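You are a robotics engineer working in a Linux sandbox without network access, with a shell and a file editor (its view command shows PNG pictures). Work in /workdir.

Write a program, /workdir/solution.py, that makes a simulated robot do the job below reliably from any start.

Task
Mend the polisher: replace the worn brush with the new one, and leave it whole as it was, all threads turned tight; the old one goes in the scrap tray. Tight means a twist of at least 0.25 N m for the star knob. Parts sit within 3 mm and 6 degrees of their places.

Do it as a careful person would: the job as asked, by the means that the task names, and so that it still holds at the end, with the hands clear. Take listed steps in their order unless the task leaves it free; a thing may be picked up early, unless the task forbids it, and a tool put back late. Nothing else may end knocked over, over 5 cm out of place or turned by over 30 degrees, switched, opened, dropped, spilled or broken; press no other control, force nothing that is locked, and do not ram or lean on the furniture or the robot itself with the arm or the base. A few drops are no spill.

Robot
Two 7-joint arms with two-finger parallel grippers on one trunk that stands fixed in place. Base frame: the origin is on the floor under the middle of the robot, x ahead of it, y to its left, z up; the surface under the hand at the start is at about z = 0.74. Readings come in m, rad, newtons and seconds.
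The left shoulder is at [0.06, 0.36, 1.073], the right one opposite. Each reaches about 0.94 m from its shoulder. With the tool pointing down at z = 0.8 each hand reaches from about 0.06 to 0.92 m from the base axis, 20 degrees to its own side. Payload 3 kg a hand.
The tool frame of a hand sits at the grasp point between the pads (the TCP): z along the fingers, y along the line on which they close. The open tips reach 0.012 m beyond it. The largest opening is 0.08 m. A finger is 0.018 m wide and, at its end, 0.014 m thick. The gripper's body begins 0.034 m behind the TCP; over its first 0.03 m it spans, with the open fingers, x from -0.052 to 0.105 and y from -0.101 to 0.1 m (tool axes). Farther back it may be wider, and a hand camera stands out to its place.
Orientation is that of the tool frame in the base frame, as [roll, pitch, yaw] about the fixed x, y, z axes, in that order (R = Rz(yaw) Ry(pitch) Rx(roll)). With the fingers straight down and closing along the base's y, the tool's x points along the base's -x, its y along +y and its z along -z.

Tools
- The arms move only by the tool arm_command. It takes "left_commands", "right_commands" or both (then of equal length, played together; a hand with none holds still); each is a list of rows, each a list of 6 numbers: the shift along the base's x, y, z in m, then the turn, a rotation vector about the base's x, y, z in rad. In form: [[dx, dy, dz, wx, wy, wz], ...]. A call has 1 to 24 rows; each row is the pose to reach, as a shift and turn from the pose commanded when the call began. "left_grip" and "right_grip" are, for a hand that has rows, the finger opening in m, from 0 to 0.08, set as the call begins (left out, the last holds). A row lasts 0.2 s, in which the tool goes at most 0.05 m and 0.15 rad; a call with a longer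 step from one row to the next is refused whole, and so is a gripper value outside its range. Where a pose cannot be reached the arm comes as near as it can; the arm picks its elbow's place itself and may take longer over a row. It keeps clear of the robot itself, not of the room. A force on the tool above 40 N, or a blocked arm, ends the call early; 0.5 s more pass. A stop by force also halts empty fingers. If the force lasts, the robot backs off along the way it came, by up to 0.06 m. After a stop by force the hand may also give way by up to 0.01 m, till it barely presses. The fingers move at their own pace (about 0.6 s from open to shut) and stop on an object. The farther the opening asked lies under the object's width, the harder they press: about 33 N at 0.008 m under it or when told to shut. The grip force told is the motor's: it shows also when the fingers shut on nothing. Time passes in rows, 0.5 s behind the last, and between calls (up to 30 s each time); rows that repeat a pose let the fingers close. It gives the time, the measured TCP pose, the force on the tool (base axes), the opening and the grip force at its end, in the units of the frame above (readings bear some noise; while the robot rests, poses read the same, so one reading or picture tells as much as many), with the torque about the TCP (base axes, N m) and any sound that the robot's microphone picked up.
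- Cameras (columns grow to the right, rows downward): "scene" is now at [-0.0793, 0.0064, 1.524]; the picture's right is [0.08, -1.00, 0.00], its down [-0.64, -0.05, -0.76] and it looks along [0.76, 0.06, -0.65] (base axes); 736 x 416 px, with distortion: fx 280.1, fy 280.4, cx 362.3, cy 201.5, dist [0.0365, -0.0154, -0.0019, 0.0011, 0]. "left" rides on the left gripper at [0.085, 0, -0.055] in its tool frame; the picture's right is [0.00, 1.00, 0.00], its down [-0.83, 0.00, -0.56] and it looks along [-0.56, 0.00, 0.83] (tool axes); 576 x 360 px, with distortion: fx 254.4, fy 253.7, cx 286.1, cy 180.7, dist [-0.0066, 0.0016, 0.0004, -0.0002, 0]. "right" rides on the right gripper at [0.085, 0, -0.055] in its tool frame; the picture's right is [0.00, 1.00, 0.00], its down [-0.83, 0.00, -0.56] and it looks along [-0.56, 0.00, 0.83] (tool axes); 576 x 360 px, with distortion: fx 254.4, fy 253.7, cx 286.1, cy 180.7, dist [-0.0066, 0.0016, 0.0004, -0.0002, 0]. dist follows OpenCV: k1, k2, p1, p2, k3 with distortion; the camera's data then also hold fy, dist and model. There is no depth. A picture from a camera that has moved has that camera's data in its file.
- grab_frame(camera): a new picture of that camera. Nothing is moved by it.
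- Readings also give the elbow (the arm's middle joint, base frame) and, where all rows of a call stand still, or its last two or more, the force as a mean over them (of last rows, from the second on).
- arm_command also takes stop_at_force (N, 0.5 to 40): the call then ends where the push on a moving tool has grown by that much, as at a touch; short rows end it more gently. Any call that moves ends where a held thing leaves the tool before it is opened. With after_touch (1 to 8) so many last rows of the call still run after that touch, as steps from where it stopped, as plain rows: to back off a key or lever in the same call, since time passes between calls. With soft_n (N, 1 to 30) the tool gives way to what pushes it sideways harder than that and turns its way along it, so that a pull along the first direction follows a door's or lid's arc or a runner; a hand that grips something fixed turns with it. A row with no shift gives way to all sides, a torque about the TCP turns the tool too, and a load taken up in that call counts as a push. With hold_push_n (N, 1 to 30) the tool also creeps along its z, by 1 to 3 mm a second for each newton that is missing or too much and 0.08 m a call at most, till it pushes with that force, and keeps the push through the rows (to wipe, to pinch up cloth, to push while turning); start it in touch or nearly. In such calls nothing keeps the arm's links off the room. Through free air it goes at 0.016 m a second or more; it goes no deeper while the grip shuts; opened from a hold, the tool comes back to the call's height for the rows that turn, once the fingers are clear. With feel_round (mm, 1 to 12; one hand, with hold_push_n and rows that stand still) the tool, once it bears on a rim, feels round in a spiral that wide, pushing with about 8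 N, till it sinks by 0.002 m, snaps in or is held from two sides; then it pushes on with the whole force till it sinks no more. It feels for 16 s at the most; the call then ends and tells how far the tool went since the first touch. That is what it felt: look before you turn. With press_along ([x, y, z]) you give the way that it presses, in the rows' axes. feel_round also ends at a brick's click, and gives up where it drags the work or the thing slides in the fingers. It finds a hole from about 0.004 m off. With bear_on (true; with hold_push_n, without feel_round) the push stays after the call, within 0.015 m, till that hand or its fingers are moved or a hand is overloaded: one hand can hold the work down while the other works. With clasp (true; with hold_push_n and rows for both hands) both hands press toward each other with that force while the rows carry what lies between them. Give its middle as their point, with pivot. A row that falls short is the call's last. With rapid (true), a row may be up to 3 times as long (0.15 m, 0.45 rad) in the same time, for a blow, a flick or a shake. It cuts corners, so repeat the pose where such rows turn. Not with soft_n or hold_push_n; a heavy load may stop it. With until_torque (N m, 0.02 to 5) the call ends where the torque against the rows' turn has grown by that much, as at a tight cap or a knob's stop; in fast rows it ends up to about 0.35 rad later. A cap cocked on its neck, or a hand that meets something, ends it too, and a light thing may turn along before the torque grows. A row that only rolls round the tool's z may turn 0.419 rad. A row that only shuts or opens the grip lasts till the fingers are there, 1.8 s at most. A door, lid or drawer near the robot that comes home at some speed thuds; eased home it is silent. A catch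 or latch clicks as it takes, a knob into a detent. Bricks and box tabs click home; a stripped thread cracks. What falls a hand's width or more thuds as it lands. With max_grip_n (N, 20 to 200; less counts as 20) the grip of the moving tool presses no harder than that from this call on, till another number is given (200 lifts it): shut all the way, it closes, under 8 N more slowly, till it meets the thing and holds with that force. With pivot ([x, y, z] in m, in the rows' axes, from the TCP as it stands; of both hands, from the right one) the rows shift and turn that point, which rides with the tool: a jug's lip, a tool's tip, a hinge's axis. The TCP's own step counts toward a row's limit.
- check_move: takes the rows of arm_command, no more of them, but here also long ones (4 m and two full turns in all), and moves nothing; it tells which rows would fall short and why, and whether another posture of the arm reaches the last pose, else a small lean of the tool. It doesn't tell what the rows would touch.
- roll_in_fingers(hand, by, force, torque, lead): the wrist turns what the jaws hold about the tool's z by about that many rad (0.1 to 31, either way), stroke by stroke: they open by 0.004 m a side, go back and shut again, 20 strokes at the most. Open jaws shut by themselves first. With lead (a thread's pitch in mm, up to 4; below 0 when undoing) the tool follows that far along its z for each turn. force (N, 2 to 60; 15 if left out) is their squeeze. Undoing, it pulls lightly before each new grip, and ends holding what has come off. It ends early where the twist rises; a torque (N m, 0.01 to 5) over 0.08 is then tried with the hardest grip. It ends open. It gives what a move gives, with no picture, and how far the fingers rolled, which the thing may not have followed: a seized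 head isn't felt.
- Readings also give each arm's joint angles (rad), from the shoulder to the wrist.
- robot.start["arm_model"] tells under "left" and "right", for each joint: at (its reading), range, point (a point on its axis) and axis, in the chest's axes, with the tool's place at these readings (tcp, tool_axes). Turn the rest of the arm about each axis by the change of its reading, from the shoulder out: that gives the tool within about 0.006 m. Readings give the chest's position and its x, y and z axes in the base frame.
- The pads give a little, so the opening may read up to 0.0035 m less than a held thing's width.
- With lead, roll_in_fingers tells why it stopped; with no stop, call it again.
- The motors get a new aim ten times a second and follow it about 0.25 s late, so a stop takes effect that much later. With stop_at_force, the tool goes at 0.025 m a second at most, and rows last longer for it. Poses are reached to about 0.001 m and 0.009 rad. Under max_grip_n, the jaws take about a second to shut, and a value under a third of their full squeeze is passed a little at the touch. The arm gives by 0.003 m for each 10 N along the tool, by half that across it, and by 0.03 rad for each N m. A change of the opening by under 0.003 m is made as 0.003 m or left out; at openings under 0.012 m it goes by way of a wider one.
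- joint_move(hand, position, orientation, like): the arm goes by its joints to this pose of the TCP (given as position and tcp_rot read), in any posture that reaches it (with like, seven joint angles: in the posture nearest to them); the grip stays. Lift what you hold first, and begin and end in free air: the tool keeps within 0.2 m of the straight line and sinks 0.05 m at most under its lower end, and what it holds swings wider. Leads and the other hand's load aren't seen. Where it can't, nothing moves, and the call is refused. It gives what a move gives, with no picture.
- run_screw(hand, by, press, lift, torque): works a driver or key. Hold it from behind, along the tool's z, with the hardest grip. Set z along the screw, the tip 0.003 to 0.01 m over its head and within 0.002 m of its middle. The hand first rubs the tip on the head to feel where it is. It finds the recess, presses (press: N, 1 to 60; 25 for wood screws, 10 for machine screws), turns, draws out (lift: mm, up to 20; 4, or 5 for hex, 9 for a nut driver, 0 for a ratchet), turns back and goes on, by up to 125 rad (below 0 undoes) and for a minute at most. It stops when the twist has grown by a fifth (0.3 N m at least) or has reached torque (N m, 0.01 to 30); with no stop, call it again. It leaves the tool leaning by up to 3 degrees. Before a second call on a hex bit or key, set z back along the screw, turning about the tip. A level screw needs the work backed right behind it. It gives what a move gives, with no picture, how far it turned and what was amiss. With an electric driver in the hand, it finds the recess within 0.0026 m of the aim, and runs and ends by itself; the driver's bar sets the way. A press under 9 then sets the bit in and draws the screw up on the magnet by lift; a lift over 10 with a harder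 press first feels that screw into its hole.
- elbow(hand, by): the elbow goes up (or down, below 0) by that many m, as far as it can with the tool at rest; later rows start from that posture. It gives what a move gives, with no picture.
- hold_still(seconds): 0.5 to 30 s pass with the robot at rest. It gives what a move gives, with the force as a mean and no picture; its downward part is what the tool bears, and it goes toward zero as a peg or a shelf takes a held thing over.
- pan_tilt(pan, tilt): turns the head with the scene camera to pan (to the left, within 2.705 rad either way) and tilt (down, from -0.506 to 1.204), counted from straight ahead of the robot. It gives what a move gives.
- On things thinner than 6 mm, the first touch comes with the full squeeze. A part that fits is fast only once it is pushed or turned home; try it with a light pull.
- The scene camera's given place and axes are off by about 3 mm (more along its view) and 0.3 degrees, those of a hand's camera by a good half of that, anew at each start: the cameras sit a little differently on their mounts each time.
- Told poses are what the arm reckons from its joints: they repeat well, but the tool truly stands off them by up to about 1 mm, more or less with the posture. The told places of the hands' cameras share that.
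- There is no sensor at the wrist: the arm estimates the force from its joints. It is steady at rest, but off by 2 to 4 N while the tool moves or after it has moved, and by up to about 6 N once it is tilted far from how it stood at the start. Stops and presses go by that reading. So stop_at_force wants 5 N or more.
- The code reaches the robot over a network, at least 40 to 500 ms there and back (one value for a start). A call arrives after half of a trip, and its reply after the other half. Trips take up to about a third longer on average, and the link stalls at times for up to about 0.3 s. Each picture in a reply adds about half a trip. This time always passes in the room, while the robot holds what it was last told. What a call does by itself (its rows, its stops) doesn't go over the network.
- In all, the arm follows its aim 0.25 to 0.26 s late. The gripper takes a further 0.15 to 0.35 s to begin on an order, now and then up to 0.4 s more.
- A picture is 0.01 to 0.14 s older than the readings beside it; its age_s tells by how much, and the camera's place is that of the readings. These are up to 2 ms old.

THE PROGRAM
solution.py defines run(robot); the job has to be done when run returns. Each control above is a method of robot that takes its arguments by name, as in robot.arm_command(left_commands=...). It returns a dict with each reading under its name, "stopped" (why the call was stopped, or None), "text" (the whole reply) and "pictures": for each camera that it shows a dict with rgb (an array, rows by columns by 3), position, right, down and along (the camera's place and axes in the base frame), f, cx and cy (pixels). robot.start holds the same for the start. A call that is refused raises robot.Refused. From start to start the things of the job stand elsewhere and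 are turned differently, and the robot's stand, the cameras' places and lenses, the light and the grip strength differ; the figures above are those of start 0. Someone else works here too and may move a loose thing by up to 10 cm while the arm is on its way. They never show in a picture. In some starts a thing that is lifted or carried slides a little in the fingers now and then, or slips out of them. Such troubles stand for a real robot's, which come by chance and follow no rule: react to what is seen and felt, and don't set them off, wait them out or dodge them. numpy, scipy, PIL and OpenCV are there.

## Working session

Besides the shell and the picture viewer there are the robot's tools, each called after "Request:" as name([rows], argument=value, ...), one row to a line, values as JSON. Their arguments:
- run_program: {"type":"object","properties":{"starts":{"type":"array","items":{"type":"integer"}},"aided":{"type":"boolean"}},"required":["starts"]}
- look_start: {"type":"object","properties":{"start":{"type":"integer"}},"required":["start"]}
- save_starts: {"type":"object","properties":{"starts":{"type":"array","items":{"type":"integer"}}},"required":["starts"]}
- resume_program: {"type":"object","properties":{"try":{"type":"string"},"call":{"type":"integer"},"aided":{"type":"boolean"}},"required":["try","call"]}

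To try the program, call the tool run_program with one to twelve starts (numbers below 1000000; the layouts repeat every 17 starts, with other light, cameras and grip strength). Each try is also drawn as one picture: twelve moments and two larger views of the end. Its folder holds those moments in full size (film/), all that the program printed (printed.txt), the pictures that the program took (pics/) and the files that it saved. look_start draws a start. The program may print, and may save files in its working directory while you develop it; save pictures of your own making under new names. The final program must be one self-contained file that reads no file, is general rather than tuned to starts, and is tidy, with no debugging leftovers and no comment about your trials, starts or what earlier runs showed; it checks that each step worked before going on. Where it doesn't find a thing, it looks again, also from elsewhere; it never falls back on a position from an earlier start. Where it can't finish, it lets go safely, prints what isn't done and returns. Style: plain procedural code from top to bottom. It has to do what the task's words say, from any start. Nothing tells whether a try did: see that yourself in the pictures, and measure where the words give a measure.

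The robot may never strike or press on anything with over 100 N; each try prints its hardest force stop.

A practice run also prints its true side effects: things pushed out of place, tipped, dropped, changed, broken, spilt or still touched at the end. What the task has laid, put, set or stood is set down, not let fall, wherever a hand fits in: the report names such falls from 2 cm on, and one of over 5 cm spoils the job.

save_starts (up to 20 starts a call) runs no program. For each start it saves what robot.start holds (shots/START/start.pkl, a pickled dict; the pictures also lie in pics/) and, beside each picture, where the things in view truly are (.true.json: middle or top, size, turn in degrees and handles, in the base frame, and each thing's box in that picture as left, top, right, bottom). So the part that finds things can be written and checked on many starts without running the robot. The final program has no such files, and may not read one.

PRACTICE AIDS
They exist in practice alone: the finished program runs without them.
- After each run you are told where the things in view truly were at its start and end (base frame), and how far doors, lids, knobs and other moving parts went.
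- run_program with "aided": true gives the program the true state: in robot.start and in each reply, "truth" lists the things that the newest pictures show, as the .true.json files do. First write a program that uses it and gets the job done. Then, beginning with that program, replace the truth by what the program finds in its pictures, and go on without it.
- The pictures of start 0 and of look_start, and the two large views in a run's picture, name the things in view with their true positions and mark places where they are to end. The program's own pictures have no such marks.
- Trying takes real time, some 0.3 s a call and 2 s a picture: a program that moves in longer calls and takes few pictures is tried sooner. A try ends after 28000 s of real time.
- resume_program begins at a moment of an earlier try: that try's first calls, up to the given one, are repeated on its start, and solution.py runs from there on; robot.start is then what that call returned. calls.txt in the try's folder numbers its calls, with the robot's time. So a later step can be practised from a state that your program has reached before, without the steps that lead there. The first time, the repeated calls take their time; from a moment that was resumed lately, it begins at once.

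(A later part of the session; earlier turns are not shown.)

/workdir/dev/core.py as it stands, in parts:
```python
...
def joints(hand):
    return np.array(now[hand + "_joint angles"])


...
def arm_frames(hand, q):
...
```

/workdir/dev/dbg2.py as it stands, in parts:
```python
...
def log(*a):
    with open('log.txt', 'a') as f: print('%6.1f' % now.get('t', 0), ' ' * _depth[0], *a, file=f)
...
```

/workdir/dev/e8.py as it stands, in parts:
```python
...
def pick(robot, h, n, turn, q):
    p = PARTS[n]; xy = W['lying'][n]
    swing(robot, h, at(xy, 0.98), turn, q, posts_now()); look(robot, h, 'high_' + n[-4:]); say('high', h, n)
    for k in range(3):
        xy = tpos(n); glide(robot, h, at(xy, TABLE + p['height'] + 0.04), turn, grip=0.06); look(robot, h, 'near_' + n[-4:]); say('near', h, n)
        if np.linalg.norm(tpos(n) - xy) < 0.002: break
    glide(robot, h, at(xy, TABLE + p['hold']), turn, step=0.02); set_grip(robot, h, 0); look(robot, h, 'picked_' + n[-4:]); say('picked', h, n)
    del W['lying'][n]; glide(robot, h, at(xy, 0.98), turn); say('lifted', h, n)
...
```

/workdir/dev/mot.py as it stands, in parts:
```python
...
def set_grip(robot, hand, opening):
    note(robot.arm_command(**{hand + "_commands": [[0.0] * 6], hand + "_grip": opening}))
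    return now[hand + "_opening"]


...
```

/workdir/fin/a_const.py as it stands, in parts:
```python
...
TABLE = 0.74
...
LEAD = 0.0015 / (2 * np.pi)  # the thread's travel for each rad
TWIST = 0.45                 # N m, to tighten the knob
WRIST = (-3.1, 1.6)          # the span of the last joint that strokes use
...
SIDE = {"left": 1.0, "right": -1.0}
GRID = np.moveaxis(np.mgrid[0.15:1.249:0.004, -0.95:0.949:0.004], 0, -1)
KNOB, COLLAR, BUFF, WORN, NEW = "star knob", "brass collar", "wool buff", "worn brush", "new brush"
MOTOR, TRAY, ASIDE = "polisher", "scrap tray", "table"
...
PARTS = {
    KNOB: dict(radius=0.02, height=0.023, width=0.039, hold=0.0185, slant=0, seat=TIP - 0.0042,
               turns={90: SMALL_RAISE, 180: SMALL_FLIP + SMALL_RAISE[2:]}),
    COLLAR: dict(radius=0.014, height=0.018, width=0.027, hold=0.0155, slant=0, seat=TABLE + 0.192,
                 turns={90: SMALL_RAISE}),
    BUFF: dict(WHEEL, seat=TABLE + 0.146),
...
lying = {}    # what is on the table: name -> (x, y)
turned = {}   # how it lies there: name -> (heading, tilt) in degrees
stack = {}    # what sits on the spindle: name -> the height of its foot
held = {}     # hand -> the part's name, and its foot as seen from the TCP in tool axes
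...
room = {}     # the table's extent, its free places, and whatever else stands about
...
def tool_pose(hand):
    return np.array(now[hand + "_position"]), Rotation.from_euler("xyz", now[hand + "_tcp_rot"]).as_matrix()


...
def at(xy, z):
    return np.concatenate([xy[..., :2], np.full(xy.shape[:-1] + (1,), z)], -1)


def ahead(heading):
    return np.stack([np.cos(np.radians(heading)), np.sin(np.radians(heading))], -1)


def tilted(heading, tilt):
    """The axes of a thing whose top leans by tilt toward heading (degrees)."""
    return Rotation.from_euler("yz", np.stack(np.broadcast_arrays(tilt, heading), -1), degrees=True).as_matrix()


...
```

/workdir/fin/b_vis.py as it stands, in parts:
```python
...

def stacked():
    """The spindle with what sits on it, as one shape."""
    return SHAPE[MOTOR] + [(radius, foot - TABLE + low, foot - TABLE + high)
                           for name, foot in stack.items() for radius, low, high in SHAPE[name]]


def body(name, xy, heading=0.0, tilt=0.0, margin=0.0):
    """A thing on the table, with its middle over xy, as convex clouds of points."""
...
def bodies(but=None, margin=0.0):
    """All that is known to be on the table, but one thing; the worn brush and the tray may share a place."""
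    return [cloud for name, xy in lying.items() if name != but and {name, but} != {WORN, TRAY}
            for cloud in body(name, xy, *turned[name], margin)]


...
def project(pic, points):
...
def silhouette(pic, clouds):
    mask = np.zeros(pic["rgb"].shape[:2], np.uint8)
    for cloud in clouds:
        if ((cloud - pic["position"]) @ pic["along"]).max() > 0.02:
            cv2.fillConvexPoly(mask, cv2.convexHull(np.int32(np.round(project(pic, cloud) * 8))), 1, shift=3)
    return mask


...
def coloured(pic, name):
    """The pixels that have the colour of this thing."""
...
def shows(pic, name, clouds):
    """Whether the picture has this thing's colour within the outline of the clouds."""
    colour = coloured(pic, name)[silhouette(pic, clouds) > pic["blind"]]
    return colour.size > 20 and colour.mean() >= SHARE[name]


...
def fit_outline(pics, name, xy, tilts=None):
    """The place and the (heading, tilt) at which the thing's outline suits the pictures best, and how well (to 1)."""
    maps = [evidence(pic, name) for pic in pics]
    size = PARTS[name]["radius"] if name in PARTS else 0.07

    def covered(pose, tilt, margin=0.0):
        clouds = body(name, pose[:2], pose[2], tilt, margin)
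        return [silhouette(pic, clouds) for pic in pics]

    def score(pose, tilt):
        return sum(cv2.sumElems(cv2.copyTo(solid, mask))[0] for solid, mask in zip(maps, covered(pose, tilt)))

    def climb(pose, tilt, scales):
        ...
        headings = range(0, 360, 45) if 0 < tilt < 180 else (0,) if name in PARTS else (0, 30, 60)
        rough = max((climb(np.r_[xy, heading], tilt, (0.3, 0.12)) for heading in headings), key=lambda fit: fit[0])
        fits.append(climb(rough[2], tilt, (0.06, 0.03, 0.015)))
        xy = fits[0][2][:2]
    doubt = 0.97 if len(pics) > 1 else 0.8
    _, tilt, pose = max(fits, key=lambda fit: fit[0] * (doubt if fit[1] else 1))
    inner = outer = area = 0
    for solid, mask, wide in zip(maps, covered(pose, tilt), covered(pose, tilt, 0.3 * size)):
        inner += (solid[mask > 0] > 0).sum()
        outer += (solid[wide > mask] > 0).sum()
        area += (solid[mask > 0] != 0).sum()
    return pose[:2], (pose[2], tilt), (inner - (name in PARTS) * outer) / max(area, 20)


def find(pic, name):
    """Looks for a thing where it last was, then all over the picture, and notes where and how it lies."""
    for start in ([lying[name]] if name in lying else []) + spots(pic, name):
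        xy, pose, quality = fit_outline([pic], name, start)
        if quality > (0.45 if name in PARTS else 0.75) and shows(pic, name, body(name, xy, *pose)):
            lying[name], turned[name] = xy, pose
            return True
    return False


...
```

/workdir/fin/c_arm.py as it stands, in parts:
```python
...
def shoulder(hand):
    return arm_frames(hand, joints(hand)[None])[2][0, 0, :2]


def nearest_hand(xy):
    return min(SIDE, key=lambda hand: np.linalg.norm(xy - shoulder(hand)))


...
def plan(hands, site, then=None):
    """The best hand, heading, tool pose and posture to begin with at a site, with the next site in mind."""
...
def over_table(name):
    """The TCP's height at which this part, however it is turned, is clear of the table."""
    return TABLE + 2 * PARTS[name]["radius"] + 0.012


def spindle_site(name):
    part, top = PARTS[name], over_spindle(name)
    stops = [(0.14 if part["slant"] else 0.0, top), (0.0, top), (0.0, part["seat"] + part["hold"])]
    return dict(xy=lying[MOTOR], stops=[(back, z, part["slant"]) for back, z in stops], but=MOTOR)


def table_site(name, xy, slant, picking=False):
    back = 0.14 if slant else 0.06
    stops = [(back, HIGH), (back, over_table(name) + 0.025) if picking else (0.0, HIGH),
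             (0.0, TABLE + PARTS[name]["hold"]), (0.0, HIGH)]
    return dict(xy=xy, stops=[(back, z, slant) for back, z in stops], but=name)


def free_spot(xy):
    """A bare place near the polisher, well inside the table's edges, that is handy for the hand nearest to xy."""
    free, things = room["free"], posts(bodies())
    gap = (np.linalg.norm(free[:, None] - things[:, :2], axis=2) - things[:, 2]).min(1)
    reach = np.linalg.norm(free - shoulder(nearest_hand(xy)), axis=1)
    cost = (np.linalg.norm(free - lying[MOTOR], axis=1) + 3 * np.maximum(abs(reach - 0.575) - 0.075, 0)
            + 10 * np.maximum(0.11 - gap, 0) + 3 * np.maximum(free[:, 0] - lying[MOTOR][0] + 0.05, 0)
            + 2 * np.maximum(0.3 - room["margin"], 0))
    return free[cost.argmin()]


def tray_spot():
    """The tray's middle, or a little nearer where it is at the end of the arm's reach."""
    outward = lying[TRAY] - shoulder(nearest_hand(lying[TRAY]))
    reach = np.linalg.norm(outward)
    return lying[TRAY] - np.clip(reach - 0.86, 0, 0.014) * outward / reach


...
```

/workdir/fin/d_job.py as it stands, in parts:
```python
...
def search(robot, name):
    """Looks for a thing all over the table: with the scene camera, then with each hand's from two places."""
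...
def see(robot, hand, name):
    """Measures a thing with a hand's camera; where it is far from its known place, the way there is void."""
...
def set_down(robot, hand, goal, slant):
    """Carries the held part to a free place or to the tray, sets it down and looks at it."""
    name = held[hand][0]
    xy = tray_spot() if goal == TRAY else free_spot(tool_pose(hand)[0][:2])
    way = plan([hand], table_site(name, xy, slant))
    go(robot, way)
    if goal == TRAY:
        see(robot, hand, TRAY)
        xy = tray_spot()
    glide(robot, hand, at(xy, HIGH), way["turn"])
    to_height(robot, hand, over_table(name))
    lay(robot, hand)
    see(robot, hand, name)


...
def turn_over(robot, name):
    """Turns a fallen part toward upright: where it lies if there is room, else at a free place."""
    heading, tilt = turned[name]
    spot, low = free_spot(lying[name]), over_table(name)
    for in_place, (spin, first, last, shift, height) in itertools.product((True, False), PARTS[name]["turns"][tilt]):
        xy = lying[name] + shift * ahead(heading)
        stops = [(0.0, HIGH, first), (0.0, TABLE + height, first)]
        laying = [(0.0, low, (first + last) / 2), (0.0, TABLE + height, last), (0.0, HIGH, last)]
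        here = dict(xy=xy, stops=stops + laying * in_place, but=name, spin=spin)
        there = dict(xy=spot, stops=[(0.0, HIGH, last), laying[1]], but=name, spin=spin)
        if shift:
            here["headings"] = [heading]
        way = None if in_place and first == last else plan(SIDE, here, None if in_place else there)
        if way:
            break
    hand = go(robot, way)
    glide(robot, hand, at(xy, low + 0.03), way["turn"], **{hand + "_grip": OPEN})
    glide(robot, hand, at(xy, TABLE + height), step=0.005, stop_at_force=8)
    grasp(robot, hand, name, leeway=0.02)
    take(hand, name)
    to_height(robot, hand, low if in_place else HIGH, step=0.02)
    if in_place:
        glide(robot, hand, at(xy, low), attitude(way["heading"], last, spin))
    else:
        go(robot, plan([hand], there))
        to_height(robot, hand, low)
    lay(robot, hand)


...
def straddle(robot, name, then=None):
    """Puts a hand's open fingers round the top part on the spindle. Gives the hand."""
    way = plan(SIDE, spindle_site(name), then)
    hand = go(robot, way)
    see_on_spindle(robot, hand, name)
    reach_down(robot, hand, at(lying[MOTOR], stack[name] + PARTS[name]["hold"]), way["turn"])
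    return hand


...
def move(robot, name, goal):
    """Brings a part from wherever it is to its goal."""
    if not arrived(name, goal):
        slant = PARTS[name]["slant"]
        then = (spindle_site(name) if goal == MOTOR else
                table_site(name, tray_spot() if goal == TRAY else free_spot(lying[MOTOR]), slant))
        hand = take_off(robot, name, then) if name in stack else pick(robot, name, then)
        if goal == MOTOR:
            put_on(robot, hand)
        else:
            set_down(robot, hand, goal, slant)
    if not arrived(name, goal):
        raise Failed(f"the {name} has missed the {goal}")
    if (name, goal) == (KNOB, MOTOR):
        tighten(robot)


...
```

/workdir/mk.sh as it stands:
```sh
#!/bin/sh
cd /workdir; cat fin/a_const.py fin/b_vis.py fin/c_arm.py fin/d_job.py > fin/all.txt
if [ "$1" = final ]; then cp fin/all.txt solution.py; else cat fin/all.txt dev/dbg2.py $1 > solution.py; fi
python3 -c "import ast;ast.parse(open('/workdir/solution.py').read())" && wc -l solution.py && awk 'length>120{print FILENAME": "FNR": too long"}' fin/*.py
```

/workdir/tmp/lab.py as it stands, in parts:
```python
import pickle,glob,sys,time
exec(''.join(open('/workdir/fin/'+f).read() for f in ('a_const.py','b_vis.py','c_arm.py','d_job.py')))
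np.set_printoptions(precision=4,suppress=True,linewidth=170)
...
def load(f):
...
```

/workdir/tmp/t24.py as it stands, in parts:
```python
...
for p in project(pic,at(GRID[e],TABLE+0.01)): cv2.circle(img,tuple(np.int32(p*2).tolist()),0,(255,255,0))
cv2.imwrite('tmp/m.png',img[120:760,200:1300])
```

```bash
cd /workdir && cat > tmp/sub.py <<'E'
def sub(p,*pairs):
    p='/workdir/fin/'+p; s=open(p).read()
    for old,new in pairs:
        assert s.count(old)==1,(p,old,s.count(old)); s=s.replace(old,new)
    open(p,'w').write(s)
E
python3 - <<'E'
exec(open('/workdir/tmp/sub.py').read())
sub('a_const.py',("TWIST = 0.45 ","TWIST = 0.5  "))
sub('c_arm.py',
('''def free_spot(xy):
    """A bare place near the polisher, well inside the table's edges, that is handy for the hand nearest to xy."""''',
'''def free_spots(hand):
    """Bare places near the polisher, well inside the table's edges and handy for this hand; the best first."""'''),
("shoulder(nearest_hand(xy)), axis=1)","shoulder(hand), axis=1)"),
("    return free[cost.argmin()]","    return free[cost.argsort()[:100:10]]"))
sub('d_job.py',
("""    xy = tray_spot() if goal == TRAY else free_spot(tool_pose(hand)[0][:2])
    way = plan([hand], table_site(name, xy, slant))
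""","""    for xy in [tray_spot()] if goal == TRAY else free_spots(hand):
        way = plan([hand], table_site(name, xy, slant))
        if way:
            break
"""),
("spot, low = free_spot(lying[name]), over_table(name)","spot, low = free_spots(nearest_hand(lying[name]))[0], over_table(name)"),
("    way = plan(SIDE, spindle_site(name), then)\n","    way = plan(SIDE, spindle_site(name), then) or plan(SIDE, spindle_site(name))\n"),
("""        then = (spindle_site(name) if goal == MOTOR else
                table_site(name, tray_spot() if goal == TRAY else free_spot(lying[MOTOR]), slant))
""","""        spot = tray_spot() if goal == TRAY else free_spots(nearest_hand(lying[MOTOR]))[0]
        then = spindle_site(name) if goal == MOTOR else table_site(name, spot, slant)
"""))
sub('b_vis.py',
("""    colour = coloured(pic, name)[silhouette(pic, clouds) > pic["blind"]]
    return colour.size > 20 and""","""    colour = coloured(pic, name)[cv2.erode(silhouette(pic, clouds), np.ones((3, 3))) > pic["blind"]]
    return colour.size > 8 and"""),
("""        if quality > (0.45 if name in PARTS else 0.75) and shows(pic, name, body(name, xy, *pose)):
""","""        fits = quality > (0.45 if name in PARTS else 0.75) and np.linalg.norm(xy - start) < 2 * size_of(name)
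        if fits and shows(pic, name, body(name, xy, *pose)):
"""),
("""    size = PARTS[name]["radius"] if name in PARTS else 0.07
""","""    size = size_of(name)
"""),
('''def stacked():''','''def size_of(name):
    return PARTS[name]["radius"] if name in PARTS else 0.07


def stacked():'''))
E
cat > tmp/t26.py <<'E'
# every saved picture: can each lying part be found from scratch?
exec(open('/workdir/tmp/lab.py').read())
from multiprocessing import Pool
def one(f):
    out=[]
    pic,cam,T=load(f)
    if not room: return out
    for n in PARTS:
        if n in T and T[n]['centre'][2]<0.79 and not any(h[0]==n for h in held.values()):
            t=np.array(T[n]['centre'][:2]); keep=lying.pop(n,None),turned.get(n)
            px=project(pic,at(t,TABLE+0.01)[None])[0]; H,W=pic['blind'].shape
            m=silhouette(pic,body(n,t)); vis=(m>(pic['blind']|silhouette(pic,bodies(n)))).sum()/max(m.sum(),1)
            if 15<px[0]<W-15 and 15<px[1]<H-15 and vis>0.8:
                ok=find(pic,n); e=np.linalg.norm(lying[n]-t)*1e3 if ok else None
                q=fit_outline([pic],n,t)[2]
                out.append((f[9:-4],n,cam=='scene',e,q,np.linalg.norm(at(t,TABLE)-pic['position'])))
            lying.pop(n,None)
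            if keep[0] is not None: lying[n],turned[n]=keep
    return out
fs=sorted(glob.glob('runs/01[3-9]*/*search.pkl')+glob.glob('runs/02*/*search.pkl')+glob.glob('runs/018*/*put_on-see.pkl'))
R=sum(Pool(2).map(one,fs),[])
for n in PARTS:
  for sc in (1,0):
    r=[x for x in R if x[1]==n and x[2]==sc]
    if r: print(n,'scene' if sc else 'hand',len(r),'missed',sum(x[3] is None for x in r),'maxerr %.0f'%max([x[3] or 0 for x in r]),'min q %.2f'%min(x[4] for x in r))
for x in R:
    if x[3] is None or x[3]>20: print(x)
E
time python3 tmp/t26.py
```

```text
star knob scene 9 missed 0 maxerr 14 min q 0.50
star knob hand 19 missed 0 maxerr 4 min q 0.74
brass collar scene 4 missed 0 maxerr 12 min q 0.90
brass collar hand 13 missed 0 maxerr 4 min q 0.78
wool buff scene 4 missed 0 maxerr 9 min q 0.97
wool buff hand 5 missed 0 maxerr 4 min q 0.96
worn brush scene 9 missed 0 maxerr 24 min q 0.65
worn brush hand 26 missed 0 maxerr 11 min q 0.68
new brush scene 2 missed 0 maxerr 5 min q 0.92
('start0/033_scene_locate-search', 'worn brush', True, np.float64(23.766598410374282), np.float64(0.7043478260869566), np.float64(1.2459904694659587))
('start212/030_scene_locate-search', 'worn brush', True, np.float64(20.147714510584027), np.float64(0.7242524916943521), np.float64(1.2912878919900086))
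('start212/050_scene_locate-search', 'worn brush', True, np.float64(23.365727037693603), np.float64(0.6920529801324503), np.float64(1.2913043250914944))
real	0m16.136s
user	0m27.032s
sys	0m0.827s
```

```bash
cd /workdir && python3 - <<'E'
exec(open('/workdir/tmp/sub.py').read())
sub('b_vis.py',
("""        inner += (solid[mask > 0] > 0).sum()
        outer += (solid[wide > mask] > 0).sum()
        area += (solid[mask > 0] != 0).sum()
""","""        core = solid[cv2.erode(mask, np.ones((3, 3))) > 0]
        inner, area = inner + (core > 0).sum(), area + (core != 0).sum()
        outer += (solid[wide > mask] > 0).sum()
"""),("/ max(area, 20)","/ max(area, 10)"))
E
python3 tmp/t26.py | head -9; cat > tmp/t27.py <<'E'
exec(open('/workdir/tmp/lab.py').read())
from multiprocessing import Pool
import matplotlib; matplotlib.use('Agg'); import matplotlib.pyplot as plt
class Got(Exception): pass
def go(robot,way): raise Got(way)
n={'k':KNOB,'c':COLLAR,'b':BUFF}[sys.argv[2]]
pic,cam,T=load(sys.argv[1]); lying.pop(n,None); stack.pop(n,None)
def inside(xy):
    for m,h in ((MOTOR,0.0725),(TRAY,0.07)):
        d=np.abs(at(xy-lying[m],0)@tilted(*turned[m]))[:2]-h
        if np.linalg.norm(np.maximum(d,0))<PARTS[n]['radius']: return True
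    return room['board'][tuple(np.int32((xy-GRID[0,0])/0.004))]==0
def one(xy):
    lying[n]=xy; res=[]
    for tilt in [0,*PARTS[n]['turns']][:3]:
        turned[n]=(hash(tuple(xy))%360,tilt)
        try: turn_over(None,n) if tilt else pick(None,n,spindle_site(n))
        except Got as e: res.append(e.args[0] is not None)
    return res
rng=np.random.default_rng(1); P=[]
while len(P)<int(sys.argv[3]):
    xy=lying[MOTOR]+rng.uniform(0.08,0.36)*ahead(rng.uniform(0,360))
    if not inside(xy): P.append(xy)
R=np.array(Pool(2).map(one,P)); P=np.array(P); print(R.mean(0))
fig,ax=plt.subplots(1,R.shape[1],figsize=(14,5))
for i,a in enumerate(ax):
    a.scatter(*P.T,c=np.where(R[:,i],'g','r')); a.set_aspect('equal'); a.scatter(*room['posts'][:,:2].T,s=3,c='k'); a.set_xlim(0.25,1.2); a.set_ylim(-0.55,0.5)
    for m in (MOTOR,TRAY): c=body(m,lying[m],*turned[m])[0][[0,1,2,3,0]]; a.plot(c[:,0],c[:,1])
plt.tight_layout(); plt.savefig('tmp/m.png',dpi=80)
E
time python3 tmp/t27.py runs/018_start212/066_scene_locate-search.pkl k 120
```

```text
star knob scene 9 missed 0 maxerr 14 min q 0.72
star knob hand 19 missed 0 maxerr 4 min q 0.89
brass collar scene 4 missed 0 maxerr 12 min q 0.85
brass collar hand 13 missed 0 maxerr 4 min q 0.72
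wool buff scene 4 missed 0 maxerr 9 min q 0.96
wool buff hand 5 missed 0 maxerr 4 min q 0.96
worn brush scene 9 missed 0 maxerr 24 min q 0.69
worn brush hand 26 missed 0 maxerr 11 min q 0.70
new brush scene 2 missed 0 maxerr 5 min q 0.90Traceback (most recent call last):
  File "/workdir/tmp/t27.py", line 3, in <module>
    import matplotlib; matplotlib.use('Agg'); import matplotlib.pyplot as plt
    ^^^^^^^^^^^^^^^^^
ModuleNotFoundError: No module named 'matplotlib'

real	0m0.320s
user	0m0.483s
sys	0m0.041s
```

View /workdir/tmp/m.png

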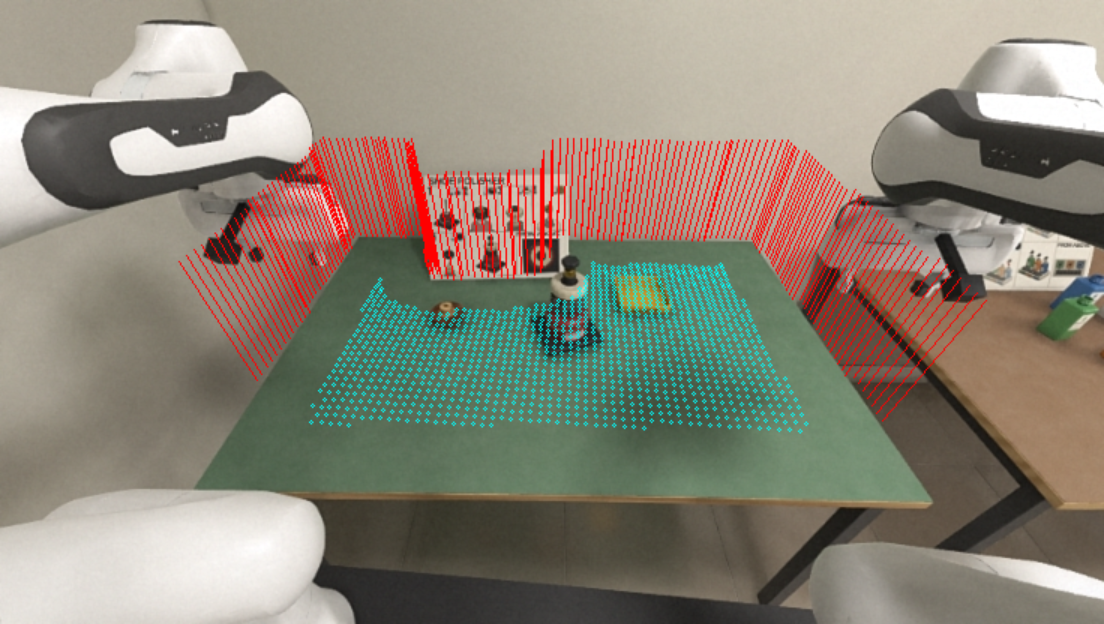

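```bash
cd /workdir && python3 - <<'E'
s=open('/workdir/tmp/t27.py').read()
s=s.replace("import matplotlib; matplotlib.use('Agg'); import matplotlib.pyplot as plt\n","")
s=s[:s.index('fig,ax')]+'''ims=[]
px=lambda p:(int((0.5-p[1])*400),int((1.2-p[0])*400))
for i in range(R.shape[1]):
    im=np.full((400,420,3),255,np.uint8)
    for p,r in zip(P,R[:,i]): cv2.circle(im,px(p),4,(0,160,0) if r else (0,0,255),-1)
    for p in room['posts']: cv2.circle(im,px(p),1,(0,0,0),-1)
    for m in (MOTOR,TRAY): cv2.polylines(im,[np.array([px(p) for p in body(m,lying[m],*turned[m])[0][:4]])],True,(0,0,0))
    ims.append(im)
cv2.imwrite('tmp/m.png',np.hstack(ims))
'''
open('/workdir/tmp/t27.py','w').write(s)
E
time OMP_NUM_THREADS=1 python3 tmp/t27.py runs/018_start212/066_scene_locate-search.pkl k 120
```

```text
[0.7917 0.8167 0.8083]
real	6m50.893s
user	11m43.174s
sys	1m2.601s
```

View /workdir/tmp/m.png

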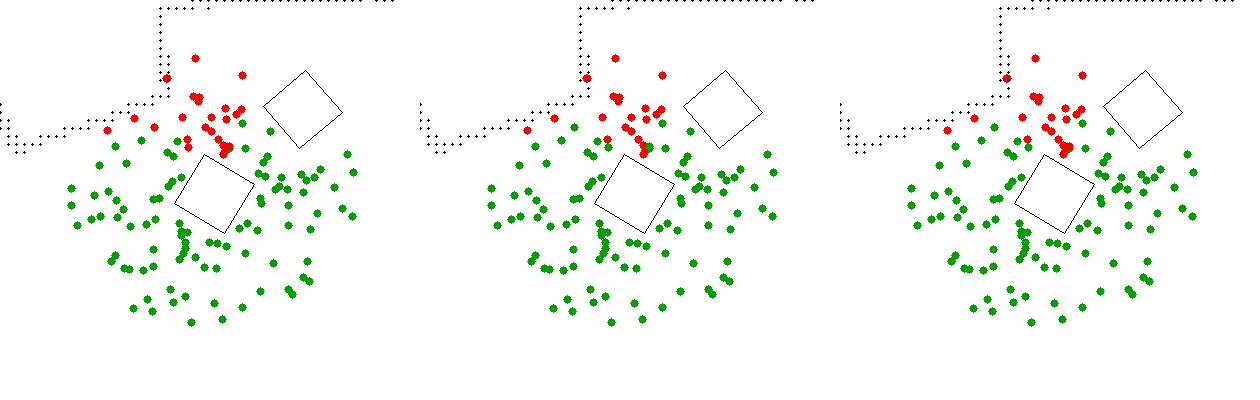

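```bash
cd /workdir && cat > dev/drop.py <<'E'


_swing = swing; _rng = []
def swing(robot, hand, position, turn, q):
    if not _rng: _rng.append(np.random.default_rng(int(abs(robot.start["left_position"][0] + robot.start["right_position"][1] * 7) * 1e4)))
    rng = _rng[0]
    if hand in held and rng.random() < 0.4:
        u = max(rng.uniform(-0.25, 0.9), 0)
        if u > 0:
            m = joints(hand) * (1 - u) + q * u; tcp, axes, _, _ = arm_frames(hand, m[None]); p = tcp[0].copy()
            p[2] = max(p[2], tool_pose(hand)[0][2], position[2]); ax = axes[0]
            from scipy.spatial.transform import Slerp
            try: _swing(robot, hand, p, ax, m)
            except robot.Refused: pass
        log("text DROP", held[hand][0], "u %.2f" % u, np.round(tool_pose(hand)[0], 3).tolist(), "from motor %.3f" % np.linalg.norm(tool_pose(hand)[0][:2] - lying[MOTOR]))
        robot.arm_command(**{hand + "_commands": [[0.0] * 6], hand + "_grip": 0.06})
        set_grip(robot, hand, 0.0)
    _swing(robot, hand, position, turn, q)
def tighten(robot): pass
E
./mk.sh dev/drop.py
```

```text
1087 solution.py
```

Request:
run_program(starts=[208,216,217,218,219,220,221,222], aided=true)

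```text
start 208: the program ran to its end; ended at 691 s after 356 calls; force stops 0; side effects: none; picture: runs/019_start208/film.png
truly, at the start (base frame, m): upright shoe polisher middle [0.74, 0.002, 0.851], turned -65.0 degrees; new brush middle [0.77, 0.325, 0.763], turned 113.0 degrees; wool buff middle [0.74, 0.002, 0.909], turned -65.0 degrees; brass collar middle [0.74, 0.002, 0.941], turned -65.0 degrees; star knob middle [0.74, 0.002, 0.961], turned -65.0 degrees; worn brush middle [0.74, 0.002, 0.863], turned -65.0 degrees; shine scrap top [0.903, -0.207, 0.744], turned -86.0 degrees
truly, at the end (base frame, m): upright shoe polisher middle [0.74, 0.002, 0.851], turned -65.0 degrees; new brush middle [0.74, 0.002, 0.863], turned 89.0 degrees; wool buff middle [0.74, 0.002, 0.909], turned -19.0 degrees; brass collar middle [0.74, 0.002, 0.941], turned -67.0 degrees; star knob middle [0.74, 0.002, 0.97], turned 120.0 degrees; worn brush middle [0.904, -0.206, 0.767], turned -125.0 degrees; shine scrap top [0.903, -0.207, 0.744], turned -86.0 degrees
Trouble: the star knob slipped from the fingers.
Trouble: the worn brush slipped from the fingers.
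Trouble: the worn brush slipped from the fingers.
Trouble: the worn brush is not between the fingers.
Trouble: the worn brush is not between the fingers.
Trouble: the worn brush is not between the fingers.
Trouble: the worn brush lies elsewhere than expected.
Trouble: the new brush slipped from the fingers.
Trouble: the star knob lies elsewhere than expected.
Done: the new brush is on, the knob is tight and the worn brush lies in the scrap tray.

start 216: the program ran to its end; ended at 594 s after 271 calls; force stops 0; side effects: none; picture: runs/019_start216/film.png
truly, at the start (base frame, m): upright shoe polisher middle [0.691, 0.164, 0.851], turned -95.0 degrees; new brush middle [0.695, -0.012, 0.763], turned 9.0 degrees; wool buff middle [0.691, 0.164, 0.909], turned -95.0 degrees; brass collar middle [0.691, 0.164, 0.941], turned -95.0 degrees; star knob middle [0.691, 0.164, 0.961], turned -95.0 degrees; worn brush middle [0.691, 0.164, 0.863], turned -95.0 degrees; shine scrap top [0.73, -0.248, 0.744], turned -120.0 degrees
truly, at the end (base frame, m): upright shoe polisher middle [0.706, 0.159, 0.851], turned -70.0 degrees; new brush middle [0.706, 0.159, 0.863], turned 42.0 degrees; wool buff middle [0.706, 0.159, 0.909], turned -69.0 degrees; brass collar middle [0.706, 0.159, 0.941], turned -70.0 degrees; star knob middle [0.706, 0.159, 0.97], turned 93.0 degrees; worn brush middle [0.73, -0.251, 0.767], turned -126.0 degrees; shine scrap top [0.73, -0.248, 0.744], turned -120.0 degrees
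Trouble: the star knob slipped from the fingers.
Trouble: stopped in row 11 (left hand): the held thing left the tool; the commanded pose is now the measured one.
Trouble: the worn brush slipped from the fingers.
Trouble: the new brush slipped from the fingers.
Trouble: the left hand fell short.
Done: the new brush is on, the knob is tight and the worn brush lies in the scrap tray.

start 217: the program ran to its end; ended at 463 s after 243 calls; force stops 0; side effects: shine knob on the floor; picture: runs/019_start217/film.png
truly, at the start (base frame, m): upright shoe polisher middle [0.621, 0.088, 0.851], turned -75.0 degrees; new brush middle [0.807, 0.306, 0.763], turned -46.0 degrees; wool buff middle [0.621, 0.088, 0.909], turned -75.0 degrees; brass collar middle [0.621, 0.088, 0.941], turned -75.0 degrees; star knob middle [0.621, 0.088, 0.961], turned -75.0 degrees; worn brush middle [0.621, 0.088, 0.863], turned -75.0 degrees; shine scrap top [0.698, -0.111, 0.744], turned -112.0 degrees; scrap tray middle [0.698, -0.111, 0.755], turned -112.0 degrees
truly, at the end (base frame, m): upright shoe polisher middle [0.621, 0.089, 0.851], turned -75.0 degrees; new brush middle [0.622, 0.089, 0.863], turned -91.0 degrees; wool buff middle [0.572, -0.148, 0.779], turned -72.0 degrees; brass collar middle [0.559, 0.298, 0.749], turned -59.0 degrees; worn brush middle [0.697, -0.107, 0.767], turned -76.0 degrees; shine scrap top [0.698, -0.111, 0.744], turned -112.0 degrees
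Trouble: the star knob slipped from the fingers.
Trouble: the wool buff slipped from the fingers.
Trouble: no hand can reach the place.
Trouble: no hand can reach the place.
Trouble: no hand can reach the place.
Trouble: no hand can reach the place.
Trouble: no hand can reach the place.
Trouble: no hand can reach the place.
Trouble: no hand can reach the place.
Trouble: no hand can reach the place.
Trouble: no hand can reach the place.
Trouble: no hand can reach the place.
Not done (gave up after 10 tries): wool buff to the polisher, brass collar to the polisher, star knob to the polisher.

start 218: the program ran to its end; ended at 1078 s after 523 calls; force stops 0; side effects: shine buff was dropped, not set down; shine worn was dropped, not set down; shine brush was dropped, not set down; shine collar was dropped, not set down; picture: runs/019_start218/film.png
truly, at the start (base frame, m): upright shoe polisher middle [0.738, -0.112, 0.851], turned -114.0 degrees; new brush middle [0.726, 0.077, 0.763], turned -153.0 degrees; wool buff middle [0.738, -0.112, 0.909], turned -114.0 degrees; brass collar middle [0.738, -0.112, 0.941], turned -114.0 degrees; star knob middle [0.738, -0.112, 0.961], turned -114.0 degrees; worn brush middle [0.738, -0.112, 0.863], turned -114.0 degrees; shine scrap top [0.67, -0.307, 0.744], turned -90.0 degrees; scrap tray middle [0.67, -0.307, 0.755], turned -90.0 degrees
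truly, at the end (base frame, m): upright shoe polisher middle [0.706, -0.086, 0.851], turned -8.0 degrees; new brush middle [0.706, -0.086, 0.863], turned -160.0 degrees; wool buff middle [0.706, -0.086, 0.909], turned 14.0 degrees; brass collar middle [0.706, -0.086, 0.941], turned -3.0 degrees; star knob middle [0.706, -0.086, 0.97], turned -93.0 degrees; worn brush middle [0.672, -0.305, 0.767], turned -14.0 degrees; shine scrap top [0.67, -0.307, 0.744], turned -90.0 degrees
Trouble: the star knob slipped from the fingers.
Trouble: stopped in row 12 (right hand): the held thing left the tool; the commanded pose is now the measured one.
Trouble: the star knob slipped from the fingers.
Trouble: stopped in row 11 (right hand): the held thing left the tool; the commanded pose is now the measured one.
Trouble: stopped in row 9 (right hand): the held thing left the tool; the commanded pose is now the measured one.
Trouble: the star knob slipped from the fingers.
Trouble: the worn brush slipped from the fingers.
Trouble: the new brush slipped from the fingers.
Trouble: the new brush slipped from the fingers.
Trouble: the new brush slipped from the fingers.
Trouble: the new brush slipped from the fingers.
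Trouble: the new brush slipped from the fingers.
Trouble: the wool buff slipped from the fingers.
Trouble: the wool buff slipped from the fingers.
Trouble: the wool buff slipped from the fingers.
Trouble: the brass collar slipped from the fingers.
Trouble: the brass collar slipped from the fingers.
Trouble: the star knob slipped from the fingers.
Trouble: the star knob slipped from the fingers.
Done: the new brush is on, the knob is tight and the worn brush lies in the scrap tray.

start 219: the program ran to its end; ended at 394 s after 205 calls; force stops 0; side effects: none; picture: runs/019_start219/film.png
truly, at the start (base frame, m): upright shoe polisher middle [0.774, -0.163, 0.851], turned -39.0 degrees; new brush middle [0.798, 0.053, 0.763], turned 86.0 degrees; wool buff middle [0.774, -0.163, 0.909], turned -39.0 degrees; brass collar middle [0.774, -0.163, 0.941], turned -39.0 degrees; star knob middle [0.774, -0.163, 0.961], turned -39.0 degrees; worn brush middle [0.774, -0.163, 0.863], turned -39.0 degrees; shine scrap top [0.716, -0.401, 0.744], turned -129.0 degrees
truly, at the end (base frame, m): upright shoe polisher middle [0.771, -0.159, 0.851], turned 10.0 degrees; new brush middle [0.771, -0.16, 0.863], turned 40.0 degrees; wool buff middle [0.726, -0.291, 0.766], turned -44.0 degrees; brass collar middle [0.558, -0.202, 0.749], turned 9.0 degrees; star knob middle [0.618, -0.002, 0.751], turned 118.0 degrees; worn brush middle [0.714, -0.413, 0.767], turned -19.0 degrees; shine scrap top [0.713, -0.413, 0.744], turned -127.0 degrees
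Trouble: the star knob slipped from the fingers.
Trouble: stopped in row 11 (right hand): the held thing left the tool; the commanded pose is now the measured one.
Trouble: the star knob slipped from the fingers.
Trouble: stopped in row 11 (right hand): the held thing left the tool; the commanded pose is now the measured one.
Trouble: the wool buff slipped from the fingers.
Trouble: no hand can reach the place.
Trouble: no hand can reach the place.
Trouble: no hand can reach the place.
Trouble: no hand can reach the place.
Trouble: no hand can reach the place.
Trouble: no hand can reach the place.
Trouble: no hand can reach the place.
Trouble: no hand can reach the place.
Trouble: no hand can reach the place.
Trouble: no hand can reach the place.
Not done (gave up after 10 tries): wool buff to the polisher, brass collar to the polisher, star knob to the polisher.

start 220: the program ran to its end; ended at 489 s after 252 calls; force stops 0; side effects: none; picture: runs/019_start220/film.png
truly, at the start (base frame, m): upright shoe polisher middle [0.717, -0.187, 0.851], turned -61.0 degrees; new brush middle [0.79, 0.0, 0.763], turned 78.0 degrees; wool buff middle [0.717, -0.187, 0.909], turned -61.0 degrees; brass collar middle [0.717, -0.187, 0.941], turned -61.0 degrees; star knob middle [0.717, -0.187, 0.961], turned -61.0 degrees; worn brush middle [0.717, -0.187, 0.863], turned -61.0 degrees; shine scrap top [0.646, -0.381, 0.744], turned -85.0 degrees; scrap tray middle [0.646, -0.381, 0.755], turned -85.0 degrees
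truly, at the end (base frame, m): upright shoe polisher middle [0.718, -0.187, 0.851], turned -61.0 degrees; new brush middle [0.666, -0.083, 0.773], turned 65.0 degrees; wool buff middle [0.558, 0.098, 0.763], turned -42.0 degrees; brass collar middle [0.498, -0.163, 0.749], turned -58.0 degrees; star knob middle [0.559, -0.043, 0.751], turned 91.0 degrees; worn brush middle [0.647, -0.379, 0.767], turned -83.0 degrees; shine scrap top [0.646, -0.381, 0.744], turned -85.0 degrees
Trouble: the wool buff slipped from the fingers.
Trouble: the new brush slipped from the fingers.
Trouble: no hand can reach the place.
Trouble: the left hand met something on its way down.
Trouble: no hand can reach the place.
Trouble: the left hand met something on its way down.
Trouble: no hand can reach the place.
Trouble: no hand can reach the place.
Trouble: the left hand met something on its way down.
Trouble: the right hand met something on its way down.
Trouble: the left hand met something on its way down.
Not done (gave up after 10 tries): new brush to the polisher, wool buff to the polisher, brass collar to the polisher, star knob to the polisher.

start 221: the program ran to its end; ended at 355 s after 156 calls; force stops 1, the hardest at 52 N; side effects: none; picture: runs/019_start221/film.png
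truly, at the start (base frame, m): upright shoe polisher middle [0.716, -0.001, 0.851], turned -71.0 degrees; new brush middle [0.731, 0.28, 0.763], turned 139.0 degrees; wool buff middle [0.716, -0.001, 0.909], turned -71.0 degrees; brass collar middle [0.716, -0.001, 0.941], turned -71.0 degrees; star knob middle [0.716, -0.001, 0.961], turned -71.0 degrees; worn brush middle [0.716, -0.001, 0.863], turned -71.0 degrees; shine scrap top [0.838, -0.29, 0.744], turned -67.0 degrees
truly, at the end (base frame, m): upright shoe polisher middle [0.642, -0.181, 0.851], turned -64.0 degrees; new brush middle [0.731, 0.28, 0.763], turned 139.0 degrees; wool buff middle [0.642, -0.181, 0.909], turned -65.0 degrees; brass collar middle [0.642, -0.181, 0.941], turned -56.0 degrees; star knob middle [0.642, -0.181, 0.97], turned -122.0 degrees; worn brush middle [0.641, -0.181, 0.863], turned -65.0 degrees; shine scrap top [0.838, -0.29, 0.744], turned -67.0 degrees
Trouble: the star knob is not between the fingers.
Trouble: stopped in row 3 (right hand): the force on the tool passed its limit at 52 N (the readings are from after the stop); the commanded pose is now the measured one.
Trouble: the polisher lies elsewhere than expected.
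Trouble: the right hand met something on its way down.
Trouble: the left hand met something on its way down.
Trouble: the right hand met something on its way down.
Trouble: the left hand met something on its way down.
Trouble: the right hand met something on its way down.
Trouble: the right hand met something on its way down.
Trouble: the left hand met something on its way down.
Trouble: the left hand met something on its way down.
Trouble: the right hand met something on its way down.
Not done (gave up after 10 tries): wool buff to the table, worn brush to the scrap tray, new brush to the polisher, wool buff to the polisher, brass collar to the polisher, star knob to the polisher.

start 222: the program ran to its end; ended at 572 s after 291 calls; force stops 0; side effects: shine buff was dropped, not set down; shine collar was dropped, not set down; shine worn was dropped, not set down; shine brush was dropped, not set down; picture: runs/019_start222/film.png
truly, at the start (base frame, m): upright shoe polisher middle [0.669, -0.052, 0.851], turned -92.0 degrees; new brush middle [0.701, 0.145, 0.763], turned -148.0 degrees; wool buff middle [0.669, -0.052, 0.909], turned -92.0 degrees; brass collar middle [0.669, -0.052, 0.941], turned -92.0 degrees; star knob middle [0.669, -0.052, 0.961], turned -92.0 degrees; worn brush middle [0.669, -0.052, 0.863], turned -92.0 degrees; shine scrap top [0.721, -0.311, 0.744], turned -67.0 degrees
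truly, at the end (base frame, m): upright shoe polisher middle [0.669, -0.052, 0.851], turned -92.0 degrees; new brush middle [0.669, -0.052, 0.863], turned -160.0 degrees; wool buff middle [0.557, -0.042, 0.768], turned -76.0 degrees; brass collar middle [0.339, 0.159, 0.753], turned -147.0 degrees; star knob middle [0.57, 0.067, 0.751], turned 91.0 degrees; worn brush middle [0.721, -0.312, 0.767], turned -138.0 degrees; shine scrap top [0.721, -0.311, 0.744], turned -67.0 degrees
Trouble: the brass collar slipped from the fingers.
Trouble: the wool buff slipped from the fingers.
Trouble: the worn brush slipped from the fingers.
Trouble: the new brush slipped from the fingers.
Trouble: no hand can reach the place.
Trouble: the wool buff lies elsewhere than expected.
Trouble: no hand can reach the place.
Trouble: no hand can reach the place.
Trouble: no hand can reach the place.
Trouble: no hand can reach the place.
Trouble: no hand can reach the place.
Trouble: no hand can reach the place.
Trouble: no hand can reach the place.
Trouble: there is no clear way for the left hand.
Trouble: no hand can reach the place.
Not done (gave up after 10 tries): wool buff to the polisher, brass collar to the polisher, star knob to the polisher.
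```

```bash
cd /workdir && grep -v ' look ' runs/019_start221/log.txt | sed -n '8,75p' | cut -c1-170
```

```text
   4.5  calibrate ['left']
   9.7   went left 135 [0.4, 0.8, 0.2, 1.0, -0.1, 1.3, -0.3]
   9.7   polisher at [0.7158, 0.001] [19.0, 0.0] err [-0.2, 2.0] true tilt 0
  19.9  mount [-1.9, -0.1, -0.5] polisher at [0.7173, -0.0004] [19.0, 0.0] err [1.3, 0.6] true tilt 0
  19.9  calibrate ['right']
  27.4   went right 210 [0.4, 0.7, 0.1, 1.2, -0.1, 1.3, 0.0]
  27.4   polisher at [0.7195, -0.0009] [18.0, 0.0] err [3.5, 0.1] true tilt 0
  37.8  mount [1.8, 1.7, 0.8] polisher at [0.7166, -0.0007] [18.0, 0.0] err [0.6, 0.3] true tilt 0
  37.8  move ['star knob', 'table']
  37.8   take_off ['star knob']
  40.6    went right 210 [0.4, 0.7, 0.1, 1.2, -0.1, 1.3, 0.0]
  40.6    polisher at [0.7166, -0.0007] [20.0, 0.0] err [0.6, 0.3] true tilt 0
  44.5    guard 12 free [0.716, -0.0003, 0.969] F [0.5, 0.8, 1.7] op 0.06 aim [0.7166, -0.0007, 0.9685]
  49.7    grasped [0.7161, -0.0009, 0.969] F [-4.3, -3.2, -0.1] op 0.0384
  58.8    grasped [0.7156, -0.0002, 0.9694] F [-3.2, -0.1, 0.4] op 0.0391
  68.0    grasped [0.7163, 0.0003, 0.9719] F [-1.0, -0.1, 1.5] op 0.0382
  77.3    grasped [0.7178, 0.0008, 0.9724] F [2.2, -0.1, -0.4] op 0.0391
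  87.4    grasped [0.7152, -0.0001, 0.9736] F [-4.7, -0.4, 1.3] op 0.0382
  97.0    grasped [0.7178, 0.0024, 0.9765] F [5.0, 5.0, 1.4] op 0.039
 106.5    grasped [0.7175, 0.001, 0.9756] F [5.7, 1.7, -1.0] op 0.0384
 116.3    grasped [0.7177, 0.0022, 0.9793] F [5.4, 4.8, 1.9] op 0.0382
 120.8    guard 8 touch [0.7199, -0.0021, 0.9843] F [9.1, -1.2, -0.3] op 0.0382 aim [0.7216, -0.0021, 0.9919]
 128.4    grasped [0.7193, 0.0013, 0.9862] F [6.1, 4.1, 1.2] op 0.0376
 132.5    guard 8 touch [0.7217, -0.0014, 0.9953] F [9.8, -0.5, 2.1] op 0.0376 aim [0.7229, -0.0007, 1.0029]
 140.7     !! grasp Failed('the star knob is not between the fingers')
 140.7  let_go []
 144.5   guard 25 free [0.7188, 0.0012, 1.0309] F [0.2, -1.1, 0.6] op 0.0602 aim [0.7185, 0.0011, 1.031]
 144.5  locate ['star knob']
 146.8   went right 120 [0.4, 0.7, 0.2, 1.2, -0.1, 1.3, 1.6]
 146.8   search ['star knob']
 151.0    outline star knob [1.068, 0.013] [0.0, 0.0] 0.7
 151.0   star knob at [1.0676, 0.0125] [0.0, 0.0] err [330.6, 7.5] true tilt 0
 151.0  move ['star knob', 'table']
 151.0  move ['brass collar', 'table']
 151.0   take_off ['brass collar']
 157.1    went right 210 [0.4, 0.7, 0.2, 1.2, -0.1, 1.2, 0.0]
 157.1    polisher at [0.7381, 0.0046] [41.0, 0.0] err [1.1, -0.4] true tilt 0
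 162.5    guard 12 free [0.7374, 0.0054, 0.9475] F [0.3, 0.8, 0.8] op 0.0602 aim [0.7381, 0.0046, 0.9475]
 164.4    grasped [0.7376, 0.005, 0.9474] F [2.2, -1.6, 0.5] op 0.0268
 167.1   set_down ['right', 'table', 0]
 170.8    went right 195 [0.2, 0.4, 0.1, 1.7, -0.1, 1.0, 0.1]
 174.0      !! checked Failed('stopped in row 3 (right hand): the force on the tool passed its limit at 52 N (the readings are from after the stop); the commanded pose is
 174.0  let_go []
 177.8   guard 25 touch [0.6429, -0.1813, 1.0212] F [0.7, -0.4, -25.3] op 0.0262 aim [0.6419, -0.1801, 1.031]
 183.1   guard 6 touch [0.6429, -0.1805, 0.9591] F [1.3, -0.4, -21.4] op 0.0262 aim [0.6429, -0.1813, 0.9522]
 184.3   guard 6 touch [0.6424, -0.1808, 0.959] F [1.8, -0.3, -20.9] op 0.0262 aim [0.6429, -0.1805, 0.8901]
 189.3  move ['brass collar', 'table']
 189.3  move ['wool buff', 'table']
 189.3   take_off ['wool buff']
 196.7    went left 270 [0.1, 0.5, 0.1, 1.6, 0.9, 1.1, 1.3]
 196.7     !! see Failed('the polisher lies elsewhere than expected')
 196.7  let_go []
 196.7  move ['wool buff', 'table']
 196.7   take_off ['wool buff']
 203.8    went right 315 [0.4, 0.1, 0.3, 2.2, -1.0, 1.1, -1.0]
 203.8    polisher at [0.6426, -0.1807] [28.0, 0.0] err [0.6, 0.3] true tilt 0
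 211.1    guard 12 touch [0.6421, -0.1803, 0.9514] F [1.0, 1.1, 1.0] op 0.0602 aim [0.6426, -0.1807, 0.929]
 211.1    !! take_off Failed('the right hand met something on its way down')
 211.1  let_go []
 215.2   guard 25 free [0.6425, -0.1812, 1.0305] F [2.0, -0.9, -1.6] op 0.0602 aim [0.6421, -0.1803, 1.031]
 215.2  move ['wool buff', 'table']
 215.2   take_off ['wool buff']
 221.8    went left 345 [0.4, 0.3, 0.6, 2.0, -1.4, 0.6, -1.4]
 221.8    polisher at [0.6439, -0.1806] [116.0, 0.0] err [1.9, 0.4] true tilt 0
 228.2    guard 12 touch [0.6429, -0.1817, 0.9543] F [-3.7, 0.5, 0.3] op 0.06 aim [0.6439, -0.1806, 0.929]
 228.2    !! take_off Failed('the left hand met something on its way down')
 228.2  let_go []
 232.2   guard 25 free [0.6435, -0.1811, 1.0311] F [-1.7, 0.6, -0.2] op 0.06 aim [0.6429, -0.1817, 1.031]
```

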